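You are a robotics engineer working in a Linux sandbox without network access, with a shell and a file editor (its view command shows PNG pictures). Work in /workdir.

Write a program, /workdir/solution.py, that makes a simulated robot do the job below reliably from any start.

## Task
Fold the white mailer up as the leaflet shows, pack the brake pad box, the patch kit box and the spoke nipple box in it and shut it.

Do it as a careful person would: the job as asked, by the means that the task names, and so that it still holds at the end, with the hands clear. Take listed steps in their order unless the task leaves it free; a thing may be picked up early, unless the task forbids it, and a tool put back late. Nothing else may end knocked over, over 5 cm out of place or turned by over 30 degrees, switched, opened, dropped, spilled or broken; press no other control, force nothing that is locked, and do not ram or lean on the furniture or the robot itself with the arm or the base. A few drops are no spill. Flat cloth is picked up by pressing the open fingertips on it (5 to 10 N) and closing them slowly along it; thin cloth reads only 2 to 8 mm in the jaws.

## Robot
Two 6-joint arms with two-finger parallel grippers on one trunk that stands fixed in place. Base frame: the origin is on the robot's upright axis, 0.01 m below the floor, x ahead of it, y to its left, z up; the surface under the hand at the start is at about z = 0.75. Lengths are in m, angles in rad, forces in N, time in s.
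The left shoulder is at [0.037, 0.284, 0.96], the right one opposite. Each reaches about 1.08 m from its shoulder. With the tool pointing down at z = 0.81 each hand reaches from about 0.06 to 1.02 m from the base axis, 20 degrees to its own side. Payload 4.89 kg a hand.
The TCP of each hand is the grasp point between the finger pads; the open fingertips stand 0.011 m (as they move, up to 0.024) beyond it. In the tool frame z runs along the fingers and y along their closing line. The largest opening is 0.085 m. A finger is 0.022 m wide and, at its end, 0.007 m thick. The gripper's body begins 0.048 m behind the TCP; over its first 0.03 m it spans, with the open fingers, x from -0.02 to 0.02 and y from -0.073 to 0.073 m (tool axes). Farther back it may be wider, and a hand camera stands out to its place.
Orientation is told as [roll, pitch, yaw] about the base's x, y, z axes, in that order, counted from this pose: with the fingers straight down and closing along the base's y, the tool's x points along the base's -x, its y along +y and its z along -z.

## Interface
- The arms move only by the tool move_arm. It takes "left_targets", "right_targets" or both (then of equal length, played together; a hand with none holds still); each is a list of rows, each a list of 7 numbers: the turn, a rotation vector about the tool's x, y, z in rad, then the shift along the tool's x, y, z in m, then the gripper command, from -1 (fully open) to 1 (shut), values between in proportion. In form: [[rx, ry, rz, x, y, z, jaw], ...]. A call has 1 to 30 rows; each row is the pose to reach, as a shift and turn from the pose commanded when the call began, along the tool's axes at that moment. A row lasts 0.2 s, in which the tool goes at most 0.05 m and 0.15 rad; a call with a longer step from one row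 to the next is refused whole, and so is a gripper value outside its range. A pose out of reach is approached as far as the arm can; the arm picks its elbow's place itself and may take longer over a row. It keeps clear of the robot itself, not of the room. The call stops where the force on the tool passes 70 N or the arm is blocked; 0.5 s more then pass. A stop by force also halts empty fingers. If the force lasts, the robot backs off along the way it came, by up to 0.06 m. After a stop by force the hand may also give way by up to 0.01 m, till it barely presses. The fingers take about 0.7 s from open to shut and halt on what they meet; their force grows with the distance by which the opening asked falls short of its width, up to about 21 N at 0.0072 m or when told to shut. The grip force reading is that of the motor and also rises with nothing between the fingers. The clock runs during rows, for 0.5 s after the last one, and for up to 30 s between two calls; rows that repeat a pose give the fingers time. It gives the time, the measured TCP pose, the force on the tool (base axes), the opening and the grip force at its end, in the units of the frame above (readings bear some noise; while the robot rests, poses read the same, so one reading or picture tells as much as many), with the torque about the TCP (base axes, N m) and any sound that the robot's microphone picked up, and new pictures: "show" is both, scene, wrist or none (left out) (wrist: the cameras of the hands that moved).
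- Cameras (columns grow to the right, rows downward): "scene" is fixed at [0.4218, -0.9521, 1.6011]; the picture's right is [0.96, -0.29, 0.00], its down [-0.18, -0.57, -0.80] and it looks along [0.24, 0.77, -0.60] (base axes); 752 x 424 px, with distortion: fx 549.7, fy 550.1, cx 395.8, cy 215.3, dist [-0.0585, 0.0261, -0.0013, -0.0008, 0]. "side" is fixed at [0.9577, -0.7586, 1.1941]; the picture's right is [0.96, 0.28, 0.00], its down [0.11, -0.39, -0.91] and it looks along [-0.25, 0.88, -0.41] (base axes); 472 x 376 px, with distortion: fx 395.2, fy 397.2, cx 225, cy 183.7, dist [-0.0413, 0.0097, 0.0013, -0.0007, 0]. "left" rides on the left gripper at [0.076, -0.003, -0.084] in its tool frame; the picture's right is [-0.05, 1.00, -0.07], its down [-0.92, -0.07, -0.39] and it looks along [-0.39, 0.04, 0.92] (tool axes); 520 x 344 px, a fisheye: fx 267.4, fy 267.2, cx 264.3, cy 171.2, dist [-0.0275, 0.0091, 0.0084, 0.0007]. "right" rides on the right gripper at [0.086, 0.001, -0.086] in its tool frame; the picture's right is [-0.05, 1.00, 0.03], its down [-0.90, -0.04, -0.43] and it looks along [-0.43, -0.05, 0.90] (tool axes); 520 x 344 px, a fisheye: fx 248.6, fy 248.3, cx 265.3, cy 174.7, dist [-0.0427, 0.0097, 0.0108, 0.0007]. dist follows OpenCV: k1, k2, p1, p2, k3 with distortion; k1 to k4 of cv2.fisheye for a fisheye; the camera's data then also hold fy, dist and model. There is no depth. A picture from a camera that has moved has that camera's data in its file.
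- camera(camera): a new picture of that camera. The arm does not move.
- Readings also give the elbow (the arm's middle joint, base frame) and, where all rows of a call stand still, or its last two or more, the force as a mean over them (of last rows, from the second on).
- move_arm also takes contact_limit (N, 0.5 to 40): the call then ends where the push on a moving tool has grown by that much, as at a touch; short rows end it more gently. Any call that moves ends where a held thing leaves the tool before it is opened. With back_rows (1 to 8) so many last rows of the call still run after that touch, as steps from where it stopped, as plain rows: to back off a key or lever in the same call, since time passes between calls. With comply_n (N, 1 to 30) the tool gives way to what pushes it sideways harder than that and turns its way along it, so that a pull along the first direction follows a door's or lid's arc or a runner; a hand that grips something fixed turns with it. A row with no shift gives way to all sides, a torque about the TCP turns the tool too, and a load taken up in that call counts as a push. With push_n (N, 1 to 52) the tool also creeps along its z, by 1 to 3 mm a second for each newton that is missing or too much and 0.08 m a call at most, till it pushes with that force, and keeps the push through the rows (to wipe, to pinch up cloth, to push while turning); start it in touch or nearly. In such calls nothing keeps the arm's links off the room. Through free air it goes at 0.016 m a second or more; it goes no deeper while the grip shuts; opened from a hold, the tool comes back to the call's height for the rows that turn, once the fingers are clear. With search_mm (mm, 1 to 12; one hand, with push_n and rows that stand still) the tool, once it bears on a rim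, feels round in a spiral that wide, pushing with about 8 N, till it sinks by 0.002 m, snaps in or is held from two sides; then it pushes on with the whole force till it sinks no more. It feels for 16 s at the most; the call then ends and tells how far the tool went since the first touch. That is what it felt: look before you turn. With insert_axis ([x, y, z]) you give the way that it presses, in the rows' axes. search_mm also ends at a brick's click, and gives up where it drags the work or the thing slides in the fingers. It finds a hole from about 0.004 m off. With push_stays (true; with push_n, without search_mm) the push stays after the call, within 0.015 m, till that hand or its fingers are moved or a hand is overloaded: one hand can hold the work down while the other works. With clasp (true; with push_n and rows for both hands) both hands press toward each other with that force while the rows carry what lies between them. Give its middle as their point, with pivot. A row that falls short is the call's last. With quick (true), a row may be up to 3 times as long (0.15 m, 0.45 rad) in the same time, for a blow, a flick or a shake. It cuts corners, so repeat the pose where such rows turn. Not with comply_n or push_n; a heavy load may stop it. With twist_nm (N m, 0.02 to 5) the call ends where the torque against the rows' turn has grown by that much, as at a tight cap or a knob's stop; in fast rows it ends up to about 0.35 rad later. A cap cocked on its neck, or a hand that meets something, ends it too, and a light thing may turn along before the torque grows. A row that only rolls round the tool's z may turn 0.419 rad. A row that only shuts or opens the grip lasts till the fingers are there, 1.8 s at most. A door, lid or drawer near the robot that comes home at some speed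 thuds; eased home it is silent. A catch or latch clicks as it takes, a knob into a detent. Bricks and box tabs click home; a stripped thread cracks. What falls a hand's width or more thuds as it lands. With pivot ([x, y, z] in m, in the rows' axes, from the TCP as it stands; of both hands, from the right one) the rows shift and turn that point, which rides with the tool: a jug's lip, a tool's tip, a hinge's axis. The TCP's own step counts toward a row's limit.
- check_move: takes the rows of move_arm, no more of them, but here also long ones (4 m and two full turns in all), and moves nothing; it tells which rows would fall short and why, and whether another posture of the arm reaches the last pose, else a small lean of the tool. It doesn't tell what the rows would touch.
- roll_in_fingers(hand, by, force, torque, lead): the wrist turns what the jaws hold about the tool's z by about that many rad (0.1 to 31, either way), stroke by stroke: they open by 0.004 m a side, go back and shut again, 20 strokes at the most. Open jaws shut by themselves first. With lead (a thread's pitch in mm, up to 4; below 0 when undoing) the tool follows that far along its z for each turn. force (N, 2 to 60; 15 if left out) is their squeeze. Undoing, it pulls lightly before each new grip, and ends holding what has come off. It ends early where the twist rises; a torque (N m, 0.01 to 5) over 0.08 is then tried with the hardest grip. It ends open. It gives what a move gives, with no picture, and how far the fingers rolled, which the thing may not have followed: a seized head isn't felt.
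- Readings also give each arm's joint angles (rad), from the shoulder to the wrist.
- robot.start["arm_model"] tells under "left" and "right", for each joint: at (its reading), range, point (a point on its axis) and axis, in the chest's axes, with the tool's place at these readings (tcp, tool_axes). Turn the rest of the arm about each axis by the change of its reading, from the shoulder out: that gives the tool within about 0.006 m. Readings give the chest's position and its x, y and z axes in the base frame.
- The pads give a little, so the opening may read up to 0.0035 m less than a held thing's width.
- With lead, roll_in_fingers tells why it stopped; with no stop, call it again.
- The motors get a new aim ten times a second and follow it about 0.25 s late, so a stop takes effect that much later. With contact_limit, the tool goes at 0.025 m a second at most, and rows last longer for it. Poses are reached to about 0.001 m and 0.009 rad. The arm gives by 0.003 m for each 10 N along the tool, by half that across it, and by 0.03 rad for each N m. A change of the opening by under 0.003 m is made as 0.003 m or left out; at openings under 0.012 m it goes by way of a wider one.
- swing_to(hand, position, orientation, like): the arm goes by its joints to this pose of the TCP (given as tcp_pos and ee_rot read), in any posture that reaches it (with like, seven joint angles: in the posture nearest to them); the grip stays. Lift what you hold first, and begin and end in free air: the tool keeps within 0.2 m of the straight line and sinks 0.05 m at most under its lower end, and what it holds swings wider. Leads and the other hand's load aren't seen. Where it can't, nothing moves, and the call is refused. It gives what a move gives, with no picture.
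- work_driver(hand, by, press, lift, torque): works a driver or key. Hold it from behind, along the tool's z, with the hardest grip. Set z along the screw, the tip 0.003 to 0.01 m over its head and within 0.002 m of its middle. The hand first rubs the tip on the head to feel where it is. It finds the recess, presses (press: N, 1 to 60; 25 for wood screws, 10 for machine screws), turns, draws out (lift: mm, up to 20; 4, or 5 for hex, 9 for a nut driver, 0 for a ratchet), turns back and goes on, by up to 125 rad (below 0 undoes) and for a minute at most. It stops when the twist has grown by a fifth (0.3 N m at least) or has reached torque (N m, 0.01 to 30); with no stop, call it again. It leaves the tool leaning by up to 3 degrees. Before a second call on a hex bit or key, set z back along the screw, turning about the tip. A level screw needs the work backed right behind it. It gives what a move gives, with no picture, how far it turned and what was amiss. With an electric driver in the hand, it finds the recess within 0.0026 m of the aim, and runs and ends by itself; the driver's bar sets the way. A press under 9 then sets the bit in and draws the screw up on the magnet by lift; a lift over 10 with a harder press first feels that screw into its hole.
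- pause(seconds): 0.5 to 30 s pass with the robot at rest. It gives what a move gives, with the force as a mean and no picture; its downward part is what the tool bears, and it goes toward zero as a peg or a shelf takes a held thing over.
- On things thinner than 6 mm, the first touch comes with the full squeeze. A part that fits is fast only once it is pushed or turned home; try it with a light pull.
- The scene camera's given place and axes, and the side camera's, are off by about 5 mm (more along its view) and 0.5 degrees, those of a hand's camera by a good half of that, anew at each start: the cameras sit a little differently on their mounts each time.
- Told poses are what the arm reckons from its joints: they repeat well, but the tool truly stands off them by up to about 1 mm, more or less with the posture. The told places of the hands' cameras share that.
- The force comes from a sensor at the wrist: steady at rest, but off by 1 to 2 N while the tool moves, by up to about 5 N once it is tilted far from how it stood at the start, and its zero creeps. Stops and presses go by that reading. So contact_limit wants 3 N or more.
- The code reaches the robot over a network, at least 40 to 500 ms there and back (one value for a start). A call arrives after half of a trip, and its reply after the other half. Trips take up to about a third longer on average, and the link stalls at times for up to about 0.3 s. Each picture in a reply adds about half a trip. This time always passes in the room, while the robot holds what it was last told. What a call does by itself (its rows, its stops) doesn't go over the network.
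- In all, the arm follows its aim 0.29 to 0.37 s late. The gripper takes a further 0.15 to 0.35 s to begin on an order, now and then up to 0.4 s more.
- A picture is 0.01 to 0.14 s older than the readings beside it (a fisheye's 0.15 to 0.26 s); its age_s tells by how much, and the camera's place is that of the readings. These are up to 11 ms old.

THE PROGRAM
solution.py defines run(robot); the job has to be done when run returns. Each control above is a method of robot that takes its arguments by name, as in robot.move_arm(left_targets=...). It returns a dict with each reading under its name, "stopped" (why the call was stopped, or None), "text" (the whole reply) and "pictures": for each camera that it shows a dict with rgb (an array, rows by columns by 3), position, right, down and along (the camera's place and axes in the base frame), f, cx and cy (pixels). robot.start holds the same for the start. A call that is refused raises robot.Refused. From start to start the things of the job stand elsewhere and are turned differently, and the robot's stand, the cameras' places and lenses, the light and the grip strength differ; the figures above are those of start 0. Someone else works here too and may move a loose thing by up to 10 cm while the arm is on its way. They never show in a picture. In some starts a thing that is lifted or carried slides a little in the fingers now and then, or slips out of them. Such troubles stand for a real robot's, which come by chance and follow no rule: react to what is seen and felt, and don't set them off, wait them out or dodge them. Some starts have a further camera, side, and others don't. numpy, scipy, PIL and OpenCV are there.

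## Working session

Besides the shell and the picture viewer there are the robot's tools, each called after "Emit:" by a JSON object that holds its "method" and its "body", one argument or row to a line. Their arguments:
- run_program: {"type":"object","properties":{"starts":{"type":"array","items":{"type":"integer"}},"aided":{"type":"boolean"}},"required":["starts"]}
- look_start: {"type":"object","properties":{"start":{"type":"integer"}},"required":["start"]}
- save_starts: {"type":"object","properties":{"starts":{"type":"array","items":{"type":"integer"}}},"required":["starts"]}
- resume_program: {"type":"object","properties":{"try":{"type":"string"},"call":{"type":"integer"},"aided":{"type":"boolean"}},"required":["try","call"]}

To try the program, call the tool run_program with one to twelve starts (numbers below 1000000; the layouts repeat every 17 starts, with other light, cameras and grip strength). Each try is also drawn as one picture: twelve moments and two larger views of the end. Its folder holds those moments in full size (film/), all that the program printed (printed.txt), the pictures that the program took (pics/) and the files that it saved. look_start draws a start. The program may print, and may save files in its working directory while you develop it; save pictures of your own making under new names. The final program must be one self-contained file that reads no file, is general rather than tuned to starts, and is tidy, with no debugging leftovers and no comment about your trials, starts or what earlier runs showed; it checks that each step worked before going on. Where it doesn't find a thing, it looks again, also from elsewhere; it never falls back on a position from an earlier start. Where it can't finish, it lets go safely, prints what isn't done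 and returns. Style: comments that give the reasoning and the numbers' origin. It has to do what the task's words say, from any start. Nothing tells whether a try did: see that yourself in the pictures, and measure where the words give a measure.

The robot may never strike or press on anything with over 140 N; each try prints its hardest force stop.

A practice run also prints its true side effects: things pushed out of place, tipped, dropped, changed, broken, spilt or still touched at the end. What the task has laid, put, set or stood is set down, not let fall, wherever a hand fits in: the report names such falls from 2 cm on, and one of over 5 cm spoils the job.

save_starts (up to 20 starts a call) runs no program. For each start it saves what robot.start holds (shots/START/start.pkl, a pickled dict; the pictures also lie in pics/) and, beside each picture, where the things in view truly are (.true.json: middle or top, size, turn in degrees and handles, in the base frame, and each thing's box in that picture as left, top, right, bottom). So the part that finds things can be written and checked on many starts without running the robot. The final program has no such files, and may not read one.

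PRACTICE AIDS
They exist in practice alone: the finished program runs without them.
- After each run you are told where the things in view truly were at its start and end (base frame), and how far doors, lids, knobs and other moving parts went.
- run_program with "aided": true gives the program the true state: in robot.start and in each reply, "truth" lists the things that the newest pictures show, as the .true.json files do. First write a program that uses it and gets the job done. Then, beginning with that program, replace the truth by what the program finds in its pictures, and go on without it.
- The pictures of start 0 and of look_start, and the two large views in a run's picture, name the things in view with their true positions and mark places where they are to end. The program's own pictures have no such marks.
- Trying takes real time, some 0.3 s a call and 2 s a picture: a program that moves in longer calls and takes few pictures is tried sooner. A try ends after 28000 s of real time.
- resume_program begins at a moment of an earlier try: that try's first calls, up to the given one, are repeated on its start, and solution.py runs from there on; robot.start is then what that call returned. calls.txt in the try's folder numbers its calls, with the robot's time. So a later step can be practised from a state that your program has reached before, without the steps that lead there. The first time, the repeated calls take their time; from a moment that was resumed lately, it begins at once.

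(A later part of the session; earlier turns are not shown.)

```bash
cd /workdir && sed -n 296,595p src/d_job.py
```

```text
        arms.move(-s, tipping, hold=2)
        tip, axes, gap = behind(back + 18, 20)
        arms.travel(s, [(tip + vec(-25, s * 25, 130), axes, gap)])
        arms.go(s, [(tip + x * X, axes, gap) for x in (-25, -25, 0)], step=20)
        # Pressing close to the crease takes some 17 N, which also keeps the blank from sliding.
        arms.move(-s, tipping[::-2] + [over(-30, a) for a in (70, *span(back + 8, 3, 3))])
        # The edge sinks by a pad's length. The finger follows it in steps that are too
        # small to pull the floor away from under the other hand.
        for height in (13, 6, -2):
            arms.move(s, [behind(back + 18, height)], step=4)
            arms.move(-s, [arms.pose(-s, -2 * UP)])
        arms.press(-s, 30)
        arms.move(s, [behind(a) for a in span(back + 18, 90, 5)], hold=2)
        arms.move(s, [behind(a) for a in span(85, 35, 7)])
        arms.travel(s, [arms.pose(s, 70 * UP)])
        self.let_go(-s)
        self.look(s, {"front": (0, 43, 60), "back": (10, back, 45)})

    @staticmethod
    def bent_ears(wall):
        """An overbent wall's ears meet the flat side walls, which bend them outward."""
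        return {f"{side} {wall} ear": (-24, -11, 0) for side in SIDE.values()}

    def overbend_back(self, s):
        """Bends the back wall forward to 155 degrees, with the upright lid as a connecting rod."""
        arms, axes = self.arms, tool(s, spin=90)

        def behind(angle):      # the far pad reaches 13 mm past the wing's rear edge
            edge = vec(HALF_DEPTH + 163 * cos(angle) + FACE * sin(angle), s * 110, 163 * sin(angle))
            return edge - vec(OPEN / 2, 0, 13.5 + FACE * cos(angle)), axes, OPEN

        def rod(wall, lid=90, gap=0):   # astride the middle of the wing, 70 mm up the lid
            tip = vec(HALF_DEPTH + WALL * cos(wall) + 70 * cos(lid), s * 110,
                      FACE + WALL * sin(wall) + 70 * sin(lid))
            return tip, tool(s, near=lid - 90, spin=90), gap

        # The lid makes up 0.6 of the way to that edge. Begin 7 degrees short of it.
        first = self.mailer["back"] + 0.6 * self.mailer["lid"] - 7
        arms.go(s, [backed(behind(first), 110), behind(first)], within=3)
        arms.move(s, [behind(a) for a in span(first, 90, 5)])
        arms.move(s, [arms.pose(s, -12 * UP), (rod(90)[0] - 8 * X, axes, 22)], step=6, hold=1)
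        arms.move(s, [rod(90)], step=3, hold=3)
        arms.move(s, [rod(a) for a in (*span(95, 135, 5), *span(137, 155, 2))])
        arms.wait(12)           # the crease creeps while it is held
        # The lid was bent backward meanwhile: a nod forward leaves it leaning just off the box.
        arms.move(s, [rod(a) for a in span(150, 90, 7)] + [rod(90, 100)], hold=2)
        arms.move(s, [rod(90, 85)] + [rod(90, 85, gap) for gap in span(0, 60, 8)], hold=2)
        arms.travel(s, [arms.pose(s, 50 * UP), arms.pose(s, vec(-60, s * 50, 55))])
        self.look(s, {"back": (60, 86, 100), "lid": (-30, -7, 15), **self.bent_ears("back")})

    def overbend_front(self, s):
        """Pushes the front wall over until its ears meet the side walls, and holds it there."""
        behind = partial(self.behind_front, s, -s * 23)     # near the holder, so as not to turn the blank
        first = max(self.mailer["front"] - 18, 18)
        start = (behind(first)[0] - 3 * X, tool(s), 0)
        self.arms.go(s, [backed(start, 90), start], within=3)
        self.arms.move(s, [behind(a) for a in (*span(first, 135, 7.5), *span(138, 150, 3))])
        self.arms.wait(15)
        self.arms.travel(s, [behind(a) for a in span(140, 60, 10)] + [backed(behind(60), 70)])
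        self.look(s, {"front": (40, 85, 100), **self.bent_ears("front")})

    def raise_walls(self):
        """Step 2. The hand on whose side the lid lies does the work, if it reaches."""
        def rear_poses(s):
            return [self.wing_pad(s, vec(224, s * 115, z), angle) for z, angle in ((70, 0), (0, 0), (45, 16))]

        m = self.mailer
        s = self.handy(rear_poses, LEFT if m["y"] + 175 * sin(m["yaw"]) > 0 else RIGHT)
        insist("lifting the back wall", lambda attempt: self.lift_back(s, attempt),
               lambda: self.mailer["back"] > 24, tries=8)
        insist("lifting the front wall", lambda _: self.lift_front(s), lambda: self.mailer["front"] > 25)
        # The holder moves out to a side wall, for the two walls now sweep over the floor.
        self.pin(-s, (vec(0, -s * 162, 9), tool(-s, out=25, spin=90), OPEN), 40)
        insist("raising the back wall", lambda _: self.overbend_back(s), lambda: self.mailer["back"] > 76)
        insist("raising the front wall", lambda _: self.overbend_front(s), lambda: self.mailer["front"] > 72)
        self.let_go(-s)
        self.park(-s)

    def square_up(self):
        """Slides the mailer, clear of the cartons, to where the hands can lean out on both
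        sides of it: square to the robot and 520 mm or more ahead of it. It goes back by
        140 mm at most, which is still well inside where its lid lay."""
        self.survey(list(CARTONS))
        points = np.vstack([edges_of(carton_parts(carton))[0] for carton in self.cartons.values()])
        now = vec(self.mailer["x"], self.mailer["y"], self.mailer["yaw"])

        def cost(path):         # 58 by 230 mm is half of what the floor and flat side walls cover
            rooms = [(np.abs((points - vec(x, y, 0)) @ about(UP, yaw))[:, :2] - (58, 230)).max(1).min()
                     for x, y, yaw in path]
            x, y, yaw = path[-1]
            return abs(x - 520) + 0.3 * abs(y) + 4 * abs(yaw) + 2 * sum(max(20 - room, 0) for room in rooms)

        # The powers let the sideways shift and the turn come before or after the shift back.
        path = min(([now + k ** vec(1, *powers) * change for k in span(0.1, 1, 0.1)]
                    for change in product(span(0, 140, 20), span(-80, 80, 20), span(0, -now[2], 8))
                    for powers in product((0.4, 2), repeat=2)), key=cost)
        self.arms.travel(LEFT, [self.arms.pose(LEFT, 80 * UP)])
        self.hold_front(RIGHT)
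        hold, places = self.arms.pose(RIGHT), []
        for x, y, yaw in path:
            self.adopt({**self.mailer, "x": x, "y": y, "yaw": yaw})
            places.append(self.arms.to_base(*hold))
        self.arms.move(RIGHT, [self.arms.to_mailer(*place) for place in places], step=8, hold=1)

    def fold_ear(self, s, end, attempt):
        """Sweeps an ear inward with the side of the shut fingers, 38 mm from its crease."""
        name = f"{SIDE[s]} {END[end]} ear"

        def behind(angle):
            height = 18 if end == BACK else 35      # low at the back, to pass under the wing
            point = vec(end * (HALF_DEPTH + height), s * 128, -FACE - HALF_PAD)
            tip = self.on(name, point, angle) - FACE * UP
            # Under the lid's wing the hand leans out, and swings round to the front as it goes.
            share = np.clip((angle - 25) / 125, 0, 1)
            return tip, tool(s, 40 - 20 * share, 0, 90, 90 * share) if end == BACK else tool(s), 0

        if end == BACK:
            start = (behind(0)[0] + 25 * X, *behind(0)[1:])
            self.arms.go(s, [backed(start, 130), start], within=3)
        else:
            self.arms.go(s, [backed(behind(-20), 70), behind(-20)], within=3)
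        self.arms.move(s, [behind(a) for a in span(-10, 160 + 4 * attempt, 10)], hold=10)
        self.arms.move(s, [behind(a) for a in span(150, 60, 10)])
        self.arms.travel(s, [backed(behind(60), 85)])
        self.look(s, {**self.leaning(), name: (0, 87, 110)})

    def leaning(self):
        """How the back wall and the lid may stand after a push."""
        return {"back": (62, self.mailer["back"], 95), "lid": (-25, self.mailer["lid"], 20)}

    def fold_ears(self, s):
        """Step 3, on one side. The rising side wall takes an ear the last few degrees."""
        for end in END:
            name = f"{SIDE[s]} {END[end]} ear"
            insist("folding the " + name, lambda attempt: self.fold_ear(s, end, attempt),
                   lambda: self.mailer[name] > 74)

    @staticmethod
    def side_angles(s, outer, top, inner):
        return {f"{SIDE[s]} outer": outer, f"{SIDE[s]} top": top, f"{SIDE[s]} inner": inner}

    def lift_side(self, s):
        """Step 4 begins at the inner wall's cut edge, 134.4 mm from the floor's crease."""
        def pad(point, _=0):            # the side of the shut fingers
            return point + HALF_PAD * s * Y, tool(s, spin=90), 0

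        def lift(attempt):
            self.lift_edge(s, vec(0, s * HALF_WIDTH, 0), s * Y, 134.4, pad, -s * Y, 5 + attempt, shrink=1.5)
            self.look(s, self.side_angles(s, (0, 36, 57), (0, 7, 30), (0, 1, 9)))

        insist(f"lifting the {SIDE[s]} wall", lift, lambda: self.mailer[f"{SIDE[s]} outer"] > 20)

    def erect_back(self, s):
        """Pushes the back wall upright by the lid's wing: a leaning wall lifts its ears, and
        the side walls can't roll over them."""
        def behind(x, z):
            return vec(x - OPEN / 2, s * 110, z), tool(s, spin=90), OPEN

        def push(attempt):
            x, _, z = self.on("lid", vec(215, 0, 0))       # level with the wing's upper edge
            self.arms.go(s, [behind(x + 22, 200), behind(x + 22, min(z - 14, 140))], within=5)
            self.arms.move(s, [behind(48 - 5 * attempt, 140)], step=10, hold=5 + 20 * attempt)
            self.arms.move(s, [behind(95, 140)], step=5)
            self.arms.travel(s, [behind(95, 200)])
            self.mailer["back"] = 85
            self.look(s, self.leaning())

        insist("setting the back wall upright", push, lambda: self.mailer["back"] > 83.5)

    def roll_side(self, s):
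        """Stands a side wall up and rolls its inner wall over the ears, between open jaws."""
        arms, gap = self.arms, 52

        def inner_finger_at(y, z):      # its back pushes the wall's outer face
            return vec(-3, s * (y + FINGER + gap / 2), z), tool(s), gap

        def raising(angle):             # 13 mm past the cut edge, while all three panels are in line
            return inner_finger_at(HALF_WIDTH + FACE + 138 * cos(angle), 134 * sin(angle) - 13.5)

        def tipping(angle):             # 47 mm up the inner wall; two creases share the bend
            return inner_finger_at(HALF_WIDTH - 6.9 * sin(angle / 2) - 47 * sin(angle) + FACE * cos(angle),
                                   66.4 + 6.9 * cos(angle / 2) + 47 * cos(angle) + FACE * sin(angle))

        def astride(z, gap):            # the outer finger runs just clear of the wall's top
            lean = min(6, 0.35 * (gap - 10))
            return vec(-3, s * (94 - 0.4 * gap + (68 - z) * sin(lean)), z), tool(s, out=-lean), gap

        def cradling(angle):            # astride a wall that leans outward
            hinge, axes = vec(0, s * HALF_WIDTH, FACE), tool(s, out=90 - angle)
            return hinge + axes @ tool(s).T @ (astride(60, gap)[0] - hinge), axes, gap

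        outer, top, inner = (self.mailer[name] for name in self.side_angles(s, 0, 0, 0))
        if top + inner < 45:
            path = [raising(a) for a in span(outer - 6, 90, 5)] + [tipping(a) for a in span(0, 90, 7.5)]
        else:                           # it has sprung back, and is bent over already
            path = [cradling(a) for a in span(outer - 5, 90, 5)]
        arms.go(s, [backed(path[0], 110), path[0]], within=3)
        arms.move(s, path, hold=2)
        # The jaws sink astride the wall and close on the way. They lean inward, so that the
        # inner finger lifts the wall as it comes: its tabs would jam on the floor otherwise.
        for _ in range(3):
            if not arms.feel(s, [astride(*p) for p in ((60, 52), (35, 51), (22, 46), (13, 38))], 4, 18):
                arms.move(s, [astride(15 - 0.05 * g, g) for g in span(38, 10, 1.5)], hold=2)
                arms.grip(s, 0)
            if rolled := arms.gap(s) < 13:
                arms.grip(s, 30)
                break
            # Up before open, so that the wall's edge can't wedge itself against a pad.
            arms.move(s, [astride(z, g) for z, g in ((22, 30), (35, 42)) if z > arms.tip(s)[2]]
                      + [astride(60, 52)], step=4)
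        arms.go(s, [arms.pose(s, 80 * UP)], within=5)
        return rolled

    def seat_side(self, s):
        """Presses on the wall's top, 68 mm up, until both tabs click into the floor's slots."""
        arms = self.arms
        arms.go(s, [(vec(-3, s * 87, 80), tool(s), 0)] * 4)
        for z in (59, 55, 51):          # about 20, 30 and 40 N
            arms.move(s, [(vec(-3, s * 87, z), tool(s), 0)], step=2, hold=3)
            if arms.heard.count("click") >= 2:
                break
        arms.travel(s, [arms.pose(s, 50 * UP)])

    def latched(self, s):
        """A side wall stays upright and doubled over only if its tabs hold it."""
        outer, top, inner = (self.mailer[name] for name in self.side_angles(s, 0, 0, 0))
        return outer > 85 and top + inner > 165

    def close_side(self, s):
        """The rest of step 4, and step 5, on one side."""
        def roll(_):
            self.erect_back(s)
            self.arms.heard = ""
            if self.roll_side(s):
                self.seat_side(s)
            if "click" in self.arms.heard:
                angles = self.side_angles(s, (75, 90, 93), (87, 90, 93), (87, 90, 93))
            else:
                angles = self.side_angles(s, (30, 52, 93), (0, 40, 93), (0, 55, 99))
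            self.look(s, {**angles, **self.leaning()})

        insist(f"rolling the {SIDE[s]} wall in", roll, lambda: self.latched(s))

    def fold_tray(self):
        """While one hand works on its own side, the other one holds the front wall."""
        self.raise_walls()
        self.square_up()
        for s, steps in ((LEFT, [self.fold_ears]), (RIGHT, [self.fold_ears, self.lift_side]),
                         (LEFT, [self.lift_side, self.close_side]), (RIGHT, [self.close_side])):
            self.hold_front(-s)
            self.look(s, {"front": (84, 90, 96), **self.leaning()})
            for step in steps:
                step(s)
            self.let_go(-s, 35)
            self.look(-s, {"front": (70, 88, 96), **self.leaning()})


class Packer(Bench):
    """Sets the cartons side by side on the floor, lengthwise from front to back."""

    def outline(self, parts):
        """Points on the parts' edges, in the mailer's frame."""
        return (edges_of(parts)[0] - self.arms.origin) @ self.arms.frame

    def obstacles(self, name):
        others = [carton_parts(carton) for other, carton in self.cartons.items() if carton and other != name]
        return np.vstack([self.outline(parts) for parts in (mailer_parts(self.mailer), *others)])

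    def inspect(self, s, names):
        """Looks straight down into the tray, so that the walls hide none of the floor."""
        self.arms.travel(s, [(vec(0, 0, 150), tool(s), OPEN)])
        view = self.view(s)
        self.adopt(track_mailer([view], self.mailer, {}) or self.mailer)
        return self.spot(s, names, view)

    def grasp_pose(self, s, name):
        """A pose astride the carton's width that is in reach and has room, or None.

        The wrist leans 8 degrees toward the camera, which later keeps it off the open lid.
        The fingers pass the carton by 7 mm a side, and their corners the table by 2 mm.
        """
        carton = self.cartons[name]
        x, y, turn = self.local(carton)
        obstacles = self.obstacles(name)
        swing = (s * turn + 120) % 180 - 120        # camera to the front or to the outside
        for extra, near in product((0, -180 * np.sign(swing)), (8, 0)):
            pose = vec(x, y, 5.5), tool(s, near=near, swing=swing + extra), carton["width"] + 14
            way = [(pose[0] + height * UP, *pose[1:]) for height in span(95, 0, 20)]
            if not any(touches(step, obstacles) for step in way) and self.arms.reaches(s, way):
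                return pose
        return None

    def squeeze(self, s, width):
        """Closes on a carton with 2 to 5 N, which carries its weight of 1 N several times over.

        Jaws that are asked for 1 mm less than its width drive on hard enough to crush it.
        So they creep up on it, by way of a wider opening since they make no step under 3 mm.
        """
        for gap in span(width + 2.25, width - 3.5, 0.25):
            self.arms.move(s, [self.arms.pose(s, gap=gap + 4.5)] * 3 + [self.arms.pose(s, gap=gap)], hold=2)
```

```bash
cd /workdir && cat src/a_geom.py src/c_arms.py
```

```text
"""Folds a flat mailer blank into a box, packs three cartons in it and shuts it.

The hand cameras follow the mailer with a jointed model of its die cut. So every fold is
measured after it is made, and is made again if it didn't stay. The blank weighs next to
nothing, so one hand holds it whenever the other one works on it.

Lengths are in mm, angles in degrees and forces in N, except where the robot is addressed.
Moves are planned in the mailer's own frame, so that they hold wherever it lies: its origin
is on the table under the floor's middle, x runs toward the lid, y to the left and z up.
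"""

import re
from functools import partial
from itertools import product

import cv2
import numpy as np
from scipy.spatial.transform import Rotation

LEFT, RIGHT = 1, -1             # a side is also the sign of its y
BACK, FRONT = 1, -1             # an end is also the sign of its x
SIDE = {LEFT: "left", RIGHT: "right"}
END = {BACK: "back", FRONT: "front"}
X, Y, UP = np.eye(3)

# The die cut, measured from crease to crease in rectified pictures of the flat blank.
HALF_DEPTH, HALF_WIDTH = 56.3, 93.4     # of the floor
WALL = 65.1                             # the height of the walls
LID, HALF_LID = 109.5, 82.1             # the lid's length, and half its width
BOARD = 3                               # the card's thickness
FACE = BOARD / 2                        # creases lie halfway through it, this far from a face

# The grippers, from the robot's description.
OPEN = 85                               # the widest gap
HALF_PAD, FINGER = 11, 7                # half a finger's width, and its thickness


# ---------------------------------------------------------------- shapes

def vec(*values):
    return np.array(values, float)


def sin(angle):
    return np.sin(np.radians(angle))


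def cos(angle):
    return np.cos(np.radians(angle))


def about(axis, angle):
    """The matrix that turns by this angle about a unit axis."""
    return cv2.Rodrigues(np.radians(angle) * np.asarray(axis, float))[0]


def span(first, last, step):
    """Evenly spaced values from first to last, at most a step apart."""
    return np.linspace(first, last, int(np.ceil(abs(last - first) / step)) + 1)


class Slab:
    """A convex outline with a thickness, and points along its edges."""

    def __init__(self, outline, thickness, step):
        corners = np.array([(x, y, 0) for x, y in outline], float)
        points, tangents = [], []
        normals, limits = [UP, -UP], [thickness / 2] * 2
        for a, b in zip(corners, np.roll(corners, -1, axis=0)):
            length = np.linalg.norm(b - a)
            count = int(round(length / step))
            for i, face in product(range(count), (1, -1)):
                points.append(a + (b - a) * (i + 0.5) / count + face * thickness / 2 * UP)
                tangents.append((b - a) / length)
            normal = np.cross(b - a, UP) / length
            normals.append(normal * np.sign(normal @ (a - corners.mean(0))))
            limits.append(normals[-1] @ a)
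        self.points, self.tangents = np.array(points), np.array(tangents)
        # The solid is a shade smaller than its edges, so it can't hide those that face us.
        self.normals, self.limits = np.array(normals), np.array(limits) - thickness / 50

    def hides(self, eye, points):
        """Which of the points lie behind the slab, all in the slab's own frame."""
        rate = (points - eye) @ self.normals.T + 1e-12
        crossing = (self.limits - self.normals @ eye) / rate
        enters = np.where(rate < 0, crossing, 0).max(1)
        leaves = np.where(rate > 0, crossing, 1).min(1)
        return enters < leaves


def blank_panels():
    """The blank as {name: (parent, point of the crease, way out from it, slab)}.

    The outlines are those of the die cut as it lies flat, in the mailer's frame. A side wall
    has three panels: the outer wall, its narrow top, and the inner wall that is rolled in.
    """
    def rectangle(x0, x1, y0, y1):
        return [(x0, y0), (x1, y0), (x1, y1), (x0, y1)]

    lid_start, lid_end = HALF_DEPTH + WALL, HALF_DEPTH + WALL + LID
    flap_half = [(lid_end, 77), (270, 77), (284, 71), (290, 57)]
    rows = [("floor", None, 0, X, rectangle(-HALF_DEPTH, HALF_DEPTH, -HALF_WIDTH, HALF_WIDTH)),
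            ("front", "floor", HALF_DEPTH, -X, rectangle(-121, -HALF_DEPTH, -90, 90)),
            ("back", "floor", HALF_DEPTH, X, rectangle(HALF_DEPTH, lid_start, -90, 90)),
            ("lid", "back", lid_start, X, rectangle(lid_start, lid_end, -HALF_LID, HALF_LID)),
            ("flap", "lid", lid_end, X, flap_half + [(x, -y) for x, y in flap_half[::-1]])]
    ear = [(60, 90), (60, 142), (103, 142), (117.5, 118), (118.8, 90)]
    wing = [(123.8, HALF_LID), (126, 92), (131.5, 104), (140.5, 116), (154, 128), (170, 138),
            (205, 138), (224, HALF_LID)]
    for s, side in SIDE.items():
        for name, parent, crease, outline in (
                ("front ear", "front", 90, [(-x, y) for x, y in ear]),
                ("back ear", "back", 90, ear),
                ("wing", "lid", HALF_LID, wing),
                ("outer", "floor", HALF_WIDTH, rectangle(-58, 58, HALF_WIDTH, 158.3)),
                ("top", side + " outer", 158.3, rectangle(-53.5, 53.5, 158.3, 165.1)),
                ("inner", side + " top", 165.1,
                 [(-53.5, 165.1), (53.5, 165.1), (51, 227.8), (-51, 227.8)])):
            rows.append((f"{side} {name}", parent, crease, s * Y,
                         [(x, s * y) for x, y in outline]))
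    return {name: (parent, crease * out, out, Slab(outline, BOARD, step=8))
            for name, parent, crease, out, outline in rows}


PANELS = blank_panels()
CUBE = Slab([(-0.5, -0.5), (0.5, -0.5), (0.5, 0.5), (-0.5, 0.5)], 1, step=0.1)


def mailer_parts(state):
    """The mailer as {name: (slab, axes, origin)} in the base frame.

    The state holds x, y and yaw of the floor, z of the table, and for each other panel
    the angle by which it is folded against its parent.
    """
    parts = {}
    for name, (parent, crease, out, slab) in PANELS.items():
        if parent is None:
            axes, origin = about(UP, state["yaw"]), vec(state["x"], state["y"], state["z"] + FACE)
        else:
            _, base_axes, base_origin = parts[parent]
            axes = base_axes @ about((out[1], -out[0], 0), state[name])
            origin = base_origin + (base_axes - axes) @ crease
        parts[name] = slab, axes, origin
    return parts


def telling(parts):
    """Which edge points show as true edges: a crease that lies flat is only a soft band."""
    marks = {name: np.ones(len(slab.points), bool) for name, (slab, _, _) in parts.items()}
    for name, (parent, crease, out, _) in PANELS.items():
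        if name in parts and parent in parts and parts[name][1][:, 2] @ parts[parent][1][:, 2] > 0.9:
            for panel in (name, parent):
                marks[panel] &= np.abs((parts[panel][0].points - crease) @ out) > 0.1
    return np.hstack(list(marks.values()))


def edges_of(parts):
    """Points on the parts' edges, and for each a second one 1 mm along its edge."""
    points = np.vstack([slab.points @ axes.T + origin for slab, axes, origin in parts.values()])
    ways = np.vstack([slab.tangents @ axes.T for slab, axes, _ in parts.values()])
    return points, points + ways / np.linalg.norm(ways, axis=1, keepdims=True)


# ---------------------------------------------------------------- moving

class GiveUp(Exception):
    """The job can't be carried on."""


def tool(side, out=0, near=0, spin=0, swing=0):
    """The tool's axes. With no angles it points down and closes along y, camera in front.

    spin rolls the camera toward the hand's own side (at 90 the jaws close along x), out
    leans the wrist to that side, near leans it to the front, swing turns all that about z.
    """
    return (about(UP, side * swing) @ about(Y, -near) @ about(X, -side * out)
            @ about(UP, -side * spin) @ np.diag([-1.0, 1, -1]))


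def tip_length(gap):
    """How far the fingertips stand beyond the TCP: 11 mm open, 24 mm shut, on links of 57 mm."""
    return np.sqrt(57.15 ** 2 - (gap / 2 - 5) ** 2) - 32.9


def hand_boxes(gap):
    """Boxes round a hand, as two opposite corners in the tool's axes from the fingertips.
    The last two are its camera and its wrist."""
    # Half the size along x; y from and to; the height over the tips from and to.
    finger = [(12, gap / 2 - 1, gap / 2 + 9, 0, 40), (15, gap / 2 - 1, gap / 2 + 20, 38, 50),
              (20, gap / 3, gap / 2 + 30, 48, 66), (21, 0, 66 + gap / 10, 66, 100)]
    boxes = [((-x, f * y0, -z0), (x, f * y1, -z1)) for x, y0, y1, z0, z1 in finger for f in (1, -1)]
    return np.array(boxes + [((-56, -45, -100), (105, 45, -150)), ((-60, -60, -150), (60, 60, -330))])


def touches(pose, points):
    """Whether a hand at this pose would touch any of the points."""
    tip, axes, gap = pose
    local = (points - tip) @ axes
    return any(((local > box.min(0)) & (local < box.max(0))).all(1).any() for box in hand_boxes(gap))


def backed(pose, distance):
    """A pose drawn back along the fingers."""
    tip, axes, gap = pose
    return tip - distance * axes[:, 2], axes, gap


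class Arms:
    """Both arms. A pose is (point between the fingertips, tool axes, gap of the jaws),
    given in the mailer's frame."""

    def __init__(self, robot):
        self.robot, self.reading = robot, robot.start
        self.origin, self.frame = np.zeros(3), np.eye(3)
        self.heard = ""
        self.aims = {s: self.read(s) for s in SIDE}     # TCP, axes and gap, in the base frame

    def read(self, side):
        name = SIDE[side]
        axes = Rotation.from_euler("xyz", self.reading[name + "_ee_rot"]).as_matrix() @ tool(side)
        return 1000 * np.array(self.reading[name + "_tcp_pos"]), axes, self.gap(side)

    def gap(self, side):
        return 1000 * self.reading[SIDE[side] + "_finger_gap"]

    def force(self, side):
        return self.frame.T @ self.reading[SIDE[side] + "_contact_force"]

    def to_mailer(self, tcp, axes, gap):
        tip = tcp + tip_length(gap) * axes[:, 2]
        return self.frame.T @ (tip - self.origin), self.frame.T @ axes, gap

    def to_base(self, tip, axes, gap):
        axes = self.frame @ axes
        return self.origin + self.frame @ tip - tip_length(gap) * axes[:, 2], axes, gap

    def tip(self, side):
        return self.to_mailer(*self.read(side))[0]

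    def pose(self, side, shift=0, gap=None):
        """The pose last asked for, shifted or with another gap."""
        tip, axes, old_gap = self.to_mailer(*self.aims[side])
        return tip + shift, axes, old_gap if gap is None else gap

    def anchor(self, *sides):
        """Rows are relative, so reckoning on from the measured pose takes out the arm's error."""
        for side in sides:
            self.aims[side] = (*self.read(side)[:2], self.aims[side][2])

    def rows(self, side, poses, step):
        """A path cut into rows of at most step mm and 7.5 degrees, inside a row's limits."""
        rows, (tip, axes, gap) = [], self.pose(side)
        for next_tip, next_axes, next_gap in poses:
            turn = Rotation.from_matrix(axes.T @ next_axes).as_rotvec(degrees=True)
            count = max(np.linalg.norm(next_tip - tip) / step, np.linalg.norm(turn) / 7.5, 1)
            for k in np.linspace(0, 1, int(np.ceil(count)) + 1)[1:]:
                rows.append(self.to_base(tip + k * (next_tip - tip), axes @ about(turn, k),
                                         gap + k * (next_gap - gap)))
            tip, axes, gap = next_tip, next_axes, next_gap
        return rows

    def targets(self, side, rows):
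        """Rows as the robot takes them: turns and shifts from the pose last asked for."""
        start, start_axes, _ = self.aims[side]
        table = [[*Rotation.from_matrix(start_axes.T @ axes).as_rotvec(),
                  *start_axes.T @ (tcp - start) / 1000, np.clip(1 - 2 * gap / OPEN, -1, 1)]
                 for tcp, axes, gap in rows]
        return {SIDE[side] + "_targets": np.array(table).tolist()}

    def reaches(self, side, poses):
        rows = [self.to_base(*pose) for pose in poses]
        return "fall short" not in self.robot.check_move(**self.targets(side, rows))["text"]

    def move(self, side, poses, step=40, hold=0, laden=False, **options):
        """Follows a path, then holds still for some rows. Gives why it stopped, or None.

        step: mm for each row of 0.2 s; laden: a carton is held; options: those of move_arm.
        """
        rows = self.rows(side, poses, step)
        rows += rows[-1:] * hold
        while rows:
            batch = rows[:30]       # the most that a call takes
            self.reading = self.robot.move_arm(**self.targets(side, batch), **options)
            self.heard += str(self.reading.get("heard") or "")
            stopped = self.reading["stopped"]
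            row = re.search(r"stopped in row (\d+)", self.reading["text"])
            done = min(int(row[1]), len(batch)) if row else len(batch)
            self.aims[side] = batch[done - 1]
            if stopped:
                self.anchor(*SIDE)
            elif "push_n" in options or self.shortfall(side) > 12:
                self.anchor(side)
            if stopped and (laden or "left the tool" not in self.reading["text"]):
                return stopped
            rows = rows[done:]
            if stopped and rows:    # card that springs off a finger reads as a lost load: go on
                rows = self.rows(side, [self.to_mailer(*rows[0])], step) + rows[1:]
        return None

    def shortfall(self, side):
        """How far the tool is from its aim, beyond the 0.5 mm per N that arm and pads give."""
        distance = np.linalg.norm(self.read(side)[0] - self.aims[side][0])
        return distance - 0.5 * np.linalg.norm(self.force(side))

    def go(self, side, poses, step=40, within=1.5):
        """Moves through free air, and makes sure of having arrived."""
        for _ in range(3):
            if self.move(side, poses, step, hold=1):
                raise GiveUp(f"the {SIDE[side]} arm met something on its way")
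            self.anchor(side)
            miss, poses = np.linalg.norm(self.pose(side)[0] - poses[-1][0]), poses[-1:]
            if miss < within:
                return
        if miss > within + 8:
            raise GiveUp(f"the {SIDE[side]} arm doesn't reach")

    def travel(self, side, poses, step=40):
        """Moves through free air to a place that needn't be hit exactly."""
        self.go(side, poses, step, within=40)

    def feel(self, side, poses, step=5, limit=4):
        """Moves slowly, and tells whether a touch ended the move. The sensor's noise is 2 N."""
        return bool(self.move(side, poses, step, contact_limit=limit))

    def grip(self, side, gap):
        self.move(side, [self.pose(side, gap=gap)], hold=3)

    def press(self, side, force):
        """Presses straight down, and goes on pressing while the other hand works."""
        down = (self.aims[side][1].T @ -UP).tolist()
        self.move(side, [self.pose(side)], hold=4, push_n=force, push_stays=True, insert_axis=down)

    def wait(self, seconds):
        self.reading = self.robot.pause(seconds=seconds)

    def blocks(self, viewer):
        """Blocks round the parts of the hands that a hand's camera can see, as point clouds."""
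        clouds = []
        for side in SIDE:
            tcp, axes, gap = self.read(side)
            for box in hand_boxes(gap)[:-2 if side == viewer else None]:
                grid = np.array(list(product(*np.linspace(*box, 3).T)))
                clouds.append(tcp + (grid + tip_length(gap) * UP) @ axes.T)
        return clouds
```

```bash
cd /workdir && cat harness.py mk.py ed.py mkx.py lb.py lg t20.py; cat xa.txt; echo ----; cat xb.txt
```

```text
# ======== development harness
import pickle,builtins,sys,time as _time
np.set_printoptions(precision=1,suppress=True,linewidth=200)
_log=open('log.txt','w')
def log(*a): builtins.print(*a,file=_log,flush=True)
LONG={'front':'front wall','back':'back wall','lid':'lid','flap':'tuck flap'}
for _h in SIDE.values(): LONG.update({_h+' front ear':_h+' front ear',_h+' back ear':_h+' back ear',_h+' wing':_h+' lid wing',_h+' outer':_h+' outer wall',_h+' top':_h+' wall top',_h+' inner':_h+' inner wall'})
def sh(k): return {'front':'F','back':'B','lid':'Lid','flap':'T'}.get(k) or ''.join(w[0] for w in k.split()[:-1])+k.split()[-1][0].upper()
FLAT={**{k:0. for k in PANELS},'x':550.,'y':0.,'z':741.,'yaw':0.}
#TRUESTATE
class Spy:
    def __init__(o,r): o.r=r; o.start=r.start; o.Refused=r.Refused; o.n=OFFSET; o.T={}; o.old={}; o.pics=[]; o.states={}; o.upd(r.start)
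    def upd(o,r):
        o.seen=[t['name'] for t in r.get('truth') or []]; o.T.update({t['name']:t for t in r.get('truth') or []})
    def __getattr__(o,k):
        def f(**kw):
            j=o.job; o.states[o.n]=pickle.dumps((j.mailer,j.mounts,j.whites,j.cartons,j.arms.aims,j.sizes))
            r=getattr(o.r,k)(**kw); o.n+=1
            if k!='check_move': o.upd(r)
            return r
        return f
    def changes(o):
        a=o.job.arms; d={sh(k):round(o.T['white mailer '+v]['now']) for k,v in LONG.items() if 'white mailer '+v in o.seen}
        out=[f'{k}={v}' for k,v in d.items() if abs(o.old.get(k,0)-v)>1]; o.old.update({k:v for k,v in d.items() if abs(o.old.get(k,0)-v)>1})
        for k in('white mailer',*CARTONS):
            if k in o.seen:
                t=o.T[k]; v=vec(*np.array(t['centre'])*1000,t['yaw'],t['tilt'])
                if k in o.old and np.abs(v-o.old[k]).max()>1.5: out.append(f"{k[:5]}={np.round(a.frame.T@(v[:3]-a.origin)).astype(int)}{(v[3]-o.job.mailer['yaw']+90*(k!='white mailer'))%180-90:.0f}/{v[4]:.0f}"); o.old[k]=v
                o.old.setdefault(k,v)
        return ' '.join(out)
def where():
    f=sys._getframe(2)
    while f.f_code.co_name in('go','feel','grip','press','_move','look','spot','view','_look'): f=f.f_back
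    return f'{f.f_code.co_name}:{f.f_lineno}'
_m=Arms.move
def _move(a,s,*p,**k):
    r=_m(a,s,*p,**k)
    log(f"[{SPY.n}|{a.reading['time']:.0f}] {where()} {SIDE[s][0]}{a.tip(s)} F{a.force(s)} g{a.gap(s):.1f}/{a.reading[SIDE[s]+'_grip_force']:.0f}",SPY.changes(),a.reading.get('heard') or '',('TOUCH' if 'changed by as much' in a.reading['text'] else 'STOP '+a.reading['text'][a.reading['text'].find('stopped'):].split('\n')[0][:130]) if r else '')
    return r
Arms.move=_move
_v=Bench.view
def _view(j,s):
    v=_v(j,s); v.index=len(SPY.pics); SPY.pics.append(dict(n=SPY.n,tag=where(),hand=s,pic=v.picture,blocks=j.arms.blocks(s),truth=dict(SPY.T),seen=SPY.seen,mount=j.mounts[s],white=j.whites.get(s),mailer=dict(j.mailer))); return v
Bench.view=_view
_t=track_mailer
def track_mailer(views,state,ranges,*more):
    t0=_time.time(); fit=_t(views,state,ranges,*more); SPY.pics[-1].update(prior=state,ranges=ranges,fit=fit,views=[v.index for v in views])
    msg=f"  LOOK {SPY.n} {where()} {_time.time()-t0:.0f}s "+(f"q{quality(views,mailer_parts(fit)):.2f} "+' '.join(f'{sh(k)}={fit[k]:.0f}' for k in ranges)+f" d{vec(*[fit[k]-state[k] for k in('x','y','yaw')])}" if fit else 'NONE')
    if SPY.seen:
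        tr=truestate(SPY.T,state['z'],fit or state,SPY.seen); SPY.pics[-1]['true']=tr
        if fit: msg+=f" ERR{vec(*[fit[k]-tr[k] for k in('x','y','yaw')])} "+' '.join(f'{sh(k)}:{fit[k]:.0f}/{tr[k]:.0f}' for k in LONG if abs(fit[k]-tr[k])>2.5)
        if USE_TRUTH and (not fit or np.hypot(fit['x']-tr['x'],fit['y']-tr['y'])>4 or abs(fit['yaw']-tr['yaw'])>2 or any(abs(fit[k]-tr[k])>10 for k in ranges)): fit=tr; msg+=' VISIONFAIL'
    log(msg); return fit
_c=find_carton
def find_carton(view,white,name,level,*more):
    fit=_c(view,white,name,level,*more); K=('x','y','yaw','length','width'); j=SPY.job
    msg=f"  SPOT {SPY.n} {name[:5]} "+(f"{vec(*j.local(fit),fit['length'],fit['width'])}" if fit else 'NONE')
    if name in SPY.seen:
        t=SPY.T[name]; c=np.array(t['centre'])*1000; tr=dict(x=c[0],y=c[1],z=level(c),yaw=t['yaw'],length=t['size'][0]*1000,width=t['size'][1]*1000,height=16)
        if fit: e=vec(*[fit[k]-tr[k] for k in K]); e[2]=(e[2]+90)%180-90; msg+=f' ERR{e}'
        else: msg+=f' true {vec(*j.local(tr))}'
        if fit and np.abs(e).max()>5: msg+=' VISIONOFF'
    elif fit: msg+=' NOTSEEN'
    log(msg); return fit
_J=Job.__init__
def _init(j,r):
    _J(j,r); r.job=j
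    if RESUME:
        m,j.mounts,j.whites,j.cartons,j.arms.aims,*z=pickle.loads(RESUME); j.adopt(m); j.sizes=(z or [j.sizes])[0]
Job.__init__=_init
_run=run
def run(robot):
    global SPY
    SPY=Spy(robot)
    try: main(SPY)
    except GiveUp as e: print('GIVEUP',e)
    finally: pickle.dump(SPY.pics,open('pics.pkl','wb')); pickle.dump(SPY.states,open('states.pkl','wb'))
def main(robot): _run(robot)
# usage: mk.py final | mk.py T|V [run call "code"]
import sys,pickle,py_compile
src=''.join(open(f'src/{f}.py').read() for f in('a_geom','b_view','c_arms','d_job'))
if sys.argv[1]!='final':
    dv=open('dv.py').read(); ts=dv[dv.index('def truestate'):]
    src+=f"\nUSE_TRUTH={sys.argv[1]=='T'}; OFFSET=0; RESUME=None\n"+open('harness.py').read().replace('#TRUESTATE',ts)
    if len(sys.argv)>4:
        n=int(sys.argv[3]); src+=f"OFFSET={n}; RESUME={pickle.load(open(f'runs/{sys.argv[2]}/states.pkl','rb'))[n]!r}\n"
    if len(sys.argv)>2: src+="def main(robot):\n    j=Job(robot); a=j.arms\n"+''.join('    '+l+'\n' for l in sys.argv[-1].split('\n'))
open('solution.py','w').write(src); py_compile.compile('solution.py',doraise=True)
def sub(f,a,b):
    f={'a':'src/a_geom.py','b':'src/b_view.py','c':'src/c_arms.py','d':'src/d_job.py','h':'harness.py'}.get(f,f)
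    s=open(f).read(); assert s.count(a)==1,(f,a,s.count(a)); open(f,'w').write(s.replace(a,b))
# builds x9.txt: a copy of lift_edge whose arc is replaced by TAIL (argv[1] file), plus driver (argv[2] file)
import sys,textwrap
s=open('src/d_job.py').read()
f=s[s.index('    def lift_edge'):s.index('        arms.move(s, [arc(first + (90')]
open('x9.txt','w').write(textwrap.dedent(f)+textwrap.indent(open(sys.argv[1]).read(),'    ')+open(sys.argv[2]).read())
import re,sys
out=[]
for l in open(f'runs/{sys.argv[1]}/log.txt').read().split('\n'):
    l=re.sub(r' +',' ',l).replace('[ ','[').replace('array','').replace('np.float64','')
    if 'travel' in l or 'LOOK' in l: continue
    if l.startswith(' BOX'): out[-1]=re.split(r' (white|brake|patch|spoke)',out[-1])[0]+l[4:]
    else: out.append(re.sub(r'^\S+ \S+:\d+','',l)[:110])
print('\n'.join(out))
#!/bin/sh
# lg run_start from [to] : log lines between call numbers, compacted
awk -v a=${2:-0} -v b=${3:-9999} 'match($0,/^\[[0-9]+/){n=substr($0,2,RLENGTH-1)+0} n>=a&&n<=b' runs/$1/log.txt | grep -v -E "^\[[0-9|]+\] (park|withdraw)[^=]*$" | sed 's/  */ /g; s/\[ /[/g; s/|[0-9]*\]/]/; s/STOP the force on the tool changed by as much/TOUCH/' | cut -c1-${W:-200}
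import sys,glob,re
for d in sorted(sum([glob.glob('runs/'+p+'*') for p in sys.argv[2:]],[])):
    L=open(d+'/log.txt').read().split('\n')
    for i,l in enumerate(L):
        if 'LOOK' in l and ' '+sys.argv[1]+':' in l:
            seg=[x for x in L[max(0,i-14):i] if 'lift_edge' in x or 'bear_on' in x][-6:-2]
            out=[]
            for x in seg:
                m=re.search(r'\] (\w+):\d+ \w\[(.*?)\] F\[(.*?)\] g\S+(.*)',x); p=[float(v) for v in m[2].split()]; f=[float(v) for v in m[3].split()]
                out.append(f"z{p[2]:.1f} F{f[0]:.0f},{f[1]:.0f},{f[2]:.1f} "+re.sub(r'white.*','',m[4]).strip())
            print(d[5:].replace('start',''),'|'.join(out))
f0=arms.force(s)-zero
angles=VAR[0](first)
arms.move(s,[arc(x) for x in angles],hold=2)
log('RESULT',VAR[1],force,f0,arms.force(s)-zero,[round(SPY.T['white mailer '+LONG[k]]['now'],1) for k in('back','lid')],round(low,1))
arms.move(s,[arc(x) for x in span(angles[-1],1,3)])
arms.travel(s,[arms.pose(s,8*out),arms.pose(s,8*out+30*UP)])
----
s=-1
robot.camera(camera='right')
for top in (0.44,0.48,0.52,0.56,0.64,0.8,1):
    VAR=(lambda first:[first+(90-first)*k*k for k in span(0.04,top,0.0401)],round(90*top*top))
    lift_edge(j,s,vec(HALF_DEPTH,s*103,0),X,162.5,j.wing_pad(s),vec(-cos(19),-s*sin(19),0),6.5,-0.5)
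    r=SPY.T['white mailer back wall']['now']; log('RESULT rest',r,SPY.T['white mailer lid']['now'],SPY.T['white mailer']['tilt'],a.force(1))
    if r>5: break
```

```bash
cd /workdir && diff old/src_ctx8c/d_job.py src/d_job.py; W=170 ./lg 067_start592219 0 | head -50; ls runs/067_start592219 runs/067_start592219/pics
```

```text
173,174c173,178
<         """Two fingertips on a side wall's outer edge hold the box and leave the lid its way."""
<         self.pin(s, (vec(0, s * 96, 72), tool(s, out=30, spin=90), 75), 14)
---
>         """Two fingertips on a side wall's outer edge hold the box and leave the lid its way.
> 
>         The hand leans out only as far as the flap needs, since slanting fingertips wedge the
>         box away. The jaws are open against their stops, where they can't sway under the load.
>         """
>         self.pin(s, (vec(0, s * 96, 72), tool(s, out=23, spin=90), OPEN), 26)
197c201
<         pad: (touching point from the tip, tool axes, gap); shrink: what the panel bows by.
---
>         pad(point, angle): the pose that touches this point; shrink: what the panel bows by.
199,200c203
<         arms, (offset, axes, gap) = self.arms, pad
<         start = crease + radius * out - offset - 5 * push
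---
>         arms, start = self.arms, crease + radius * out - 5 * push
202,203c205,206
<         arms.travel(s, [(start - 20 * out + 70 * UP, axes, gap)])
<         arms.go(s, [(start + reach * out + 10 * UP, axes, gap) for reach in (-20, -20, -5, 6, 6, 0)], step=20)
---
>         arms.travel(s, [pad(start - 20 * out + 70 * UP)])
>         arms.go(s, [pad(start + reach * out + 10 * UP) for reach in (-20, -20, -5, 6, 6, 0)], step=20)
204a208,211
> 
>         def height():
>             return arms.tip(s)[2] - pad(start)[0][2]
> 
206c213
<         if arms.feel(s, [(start - 1.5 * UP, axes, gap)], step=3, limit=3) and arms.tip(s)[2] > 8:
---
>         if arms.feel(s, [pad(start - 1.5 * UP)], step=3, limit=3) and height() > 7:
213,215c220,222
<         if arms.tip(s)[2] < -2:         # beyond the table's edge, so go by the pictures
<             arms.go(s, [(start + 0.7 * UP, axes, gap)], within=0.6)
<         low = arms.tip(s)[2]
---
>         if height() < -2.5:             # beyond the table's edge, so go by the pictures
>             arms.go(s, [pad(start + 0.7 * UP)], within=0.6)
>         low = height()
232c239
<         first = np.degrees((arms.tip(s)[2] - low) / radius)
---
>         first = np.degrees((height() - low) / radius)
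234c241,242
<         centre = arms.pose(s)[0] - spoke * (out * cos(first) + UP * sin(first))
---
>         touch = start + arms.pose(s)[0] - pad(start)[0]
>         centre = touch - spoke * (out * cos(first) + UP * sin(first))
238c246
<             return centre + length * (out * cos(angle) + UP * sin(angle)), axes, gap
---
>             return pad(centre + length * (out * cos(angle) + UP * sin(angle)), angle)
240c248
<         arms.move(s, [arc(first + (90 - first) * k * k) for k in span(0.04, 1, 0.04)], hold=2)
---
>         arms.move(s, [arc(first + (90 - first) * k * k) for k in span(0.02, 1, 0.025)], hold=2)
246,249c254,262
<     def wing_pad(s):
<         """The far pad of the open jaws, set square to the rear edge of the lid's wing."""
<         axes = about(UP, s * 10) @ tool(s, near=-2.5, spin=90)
<         return OPEN / 2 * s * axes[:, 1], axes, OPEN
---
>     def wing_pad(s, point, angle=0):
>         """The open jaws, with the outer corner of the far pad at the rear edge of a wing.
> 
>         A corner slips off a stiff crease's edge as that tilts. So once there is room the pad
>         rocks over onto its inner side, which then reaches some 5 mm below the card.
>         """
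>         rock = np.clip((angle - 5) / 11, 0, 1)
>         axes = tool(s, out=10 - 10 * rock, near=-2.5, spin=90, swing=24 - 9 * rock)
>         return point - axes @ (HALF_PAD, s * OPEN / 2, 0), axes, OPEN
254,255c267,268
<         The wing's rear edge lies 162.5 mm from the crease and slants by 19 degrees. The crease
<         resists with about 1.5 N there, which a push of 6.5 N carries by friction twice over.
---
>         The wing's rear edge slants by 19 degrees, and is met 157.5 mm from the crease. That
>         resists with 1 to 2.5 N there, which a push of 6.5 N carries by friction.
258c271
<         self.lift_edge(s, vec(HALF_DEPTH, s * 103, 0), X, 162.5, self.wing_pad(s),
---
>         self.lift_edge(s, vec(HALF_DEPTH, s * 113, 0), X, 157.5, partial(self.wing_pad, s),
263,266c276,279
<     def behind_front(self, s, angle):
<         """The side of the shut fingers on the front wall's outside, 13 mm past its edge and
<         clear of the thumb notch."""
<         point = self.on("front", vec(-108, s * 45, -FACE), angle) - HALF_PAD * X
---
>     def behind_front(self, s, y, angle):
>         """The side of the shut fingers on the front wall's outside, 13 mm past its edge.
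>         They are clear of the thumb notch if y is more than 17 mm off the middle."""
>         point = self.on("front", vec(-108, y, -FACE), angle) - HALF_PAD * X
279c292
<             return backed(self.behind_front(s, angle), height)
---
>             return backed(self.behind_front(s, s * 45, angle), height)
335c348
<         behind = partial(self.behind_front, s)
---
>         behind = partial(self.behind_front, s, -s * 23)     # near the holder, so as not to turn the blank
347,348c360
<             offset, axes, gap = self.wing_pad(s)
<             return [(vec(228, s * 105, z) - offset, axes, gap) for z in (70, 0)]
---
>             return [self.wing_pad(s, vec(224, s * 115, z), angle) for z, angle in ((70, 0), (0, 0), (45, 16))]
356c368
<         self.pin(-s, (vec(0, -s * 190, 7), tool(-s, out=15, spin=90), OPEN), 25)
---
>         self.pin(-s, (vec(0, -s * 162, 9), tool(-s, out=25, spin=90), OPEN), 40)
426a439,441
>         def pad(point, _=0):            # the side of the shut fingers
>             return point + HALF_PAD * s * Y, tool(s, spin=90), 0
> 
428d442
<             pad = -HALF_PAD * s * Y, tool(s, spin=90), 0
775c789
<         point = self.on_lid(opening, vec(FACE, s * 25, LID - setback))
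---
>         point = self.on_lid(opening, vec(FACE, 0, LID - setback))
796c810
<         arms.move(s, [pressing(38, 26, -9, g) for g in span(OPEN, gap, 5)], hold=1)
---
>         arms.move(s, [pressing(38, 26, -9, g) for g in span(OPEN, gap, 1.5)], hold=2)
823c837
<         self.look(s, {"lid": (0, 90, 93), "flap": (45, 88, 110)})
---
>         self.look(s, {"lid": (-6, 90, 93), "flap": (5, 88, 110)})
[18] pin:814 l[-20.2 -24.8 68.6] F[-0.5 0.2 -0.2] g0.0/62 
[19] pin:815 l[-19.9 -25. 9.3] F[-0.4 0.3 0.1] g0.0/62 
[20] pin:816 l[-20. -25.5 8.1] F[-1.6 5.9 28.7] g0.0/71 
[21] travel:630 r[163.7 -86.6 72.5] F[-0.1 -0.3 0. ] g85.2/0 
[22] lift_edge:863 r[184.4 -87.7 14.1] F[0.1 -0.2 -0.3] g85.2/0 
[23] lift_edge:870 r[184.2 -87.8 5.8] F[-0.4 0. 0.6] g85.2/0 TOUCH
[24] lift_edge:876 r[184.2 -87.7 5.7] F[0.4 -0.7 1.7] g85.2/0 
[25] lift_edge:889 r[179.2 -86.2 5.4] F[3.4 -0.6 1.4] g85.2/0 
[26] bear_on:887 r[179. -86.1 5.2] F[6. -2.8 0.3] g85.2/1 
[27] lift_edge:893 r[178.8 -86.3 8. ] F[6.8 -3.2 -0.2] g85.2/0 
[29] lift_edge:905 r[18.4 -91.6 158.6] F[0.2 -0.1 0.5] g85.2/0 
[30] lift_edge:906 r[118. -90.3 122. ] F[-0.2 -0.2 0.3] g85.2/0 
[31] travel:630 r[127.5 -90.3 169. ] F[-0.3 -0.5 -0.4] g85.2/0 
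[32] travel:630 l[-20.2 -3. 45.7] F[-1. -0.2 -0.3] g0.0/62 
[33] travel:630 r[-139.7 -148.3 189.9] F[-0.3 -0.4 -0.1] g85.2/0 
 LOOK 34 lift_back:931 1s q0.56 B=1 Lid=-1 d[0.1 -0.9 0. ] ERR[0.4 -0.6 0.2] 
runs/067_start592219:
calls.txt
film
film.png
log.txt
pics
pics.pkl
printed.txt
solution.py
states.pkl

runs/067_start592219/pics:
048_right.json
048_right.png
```

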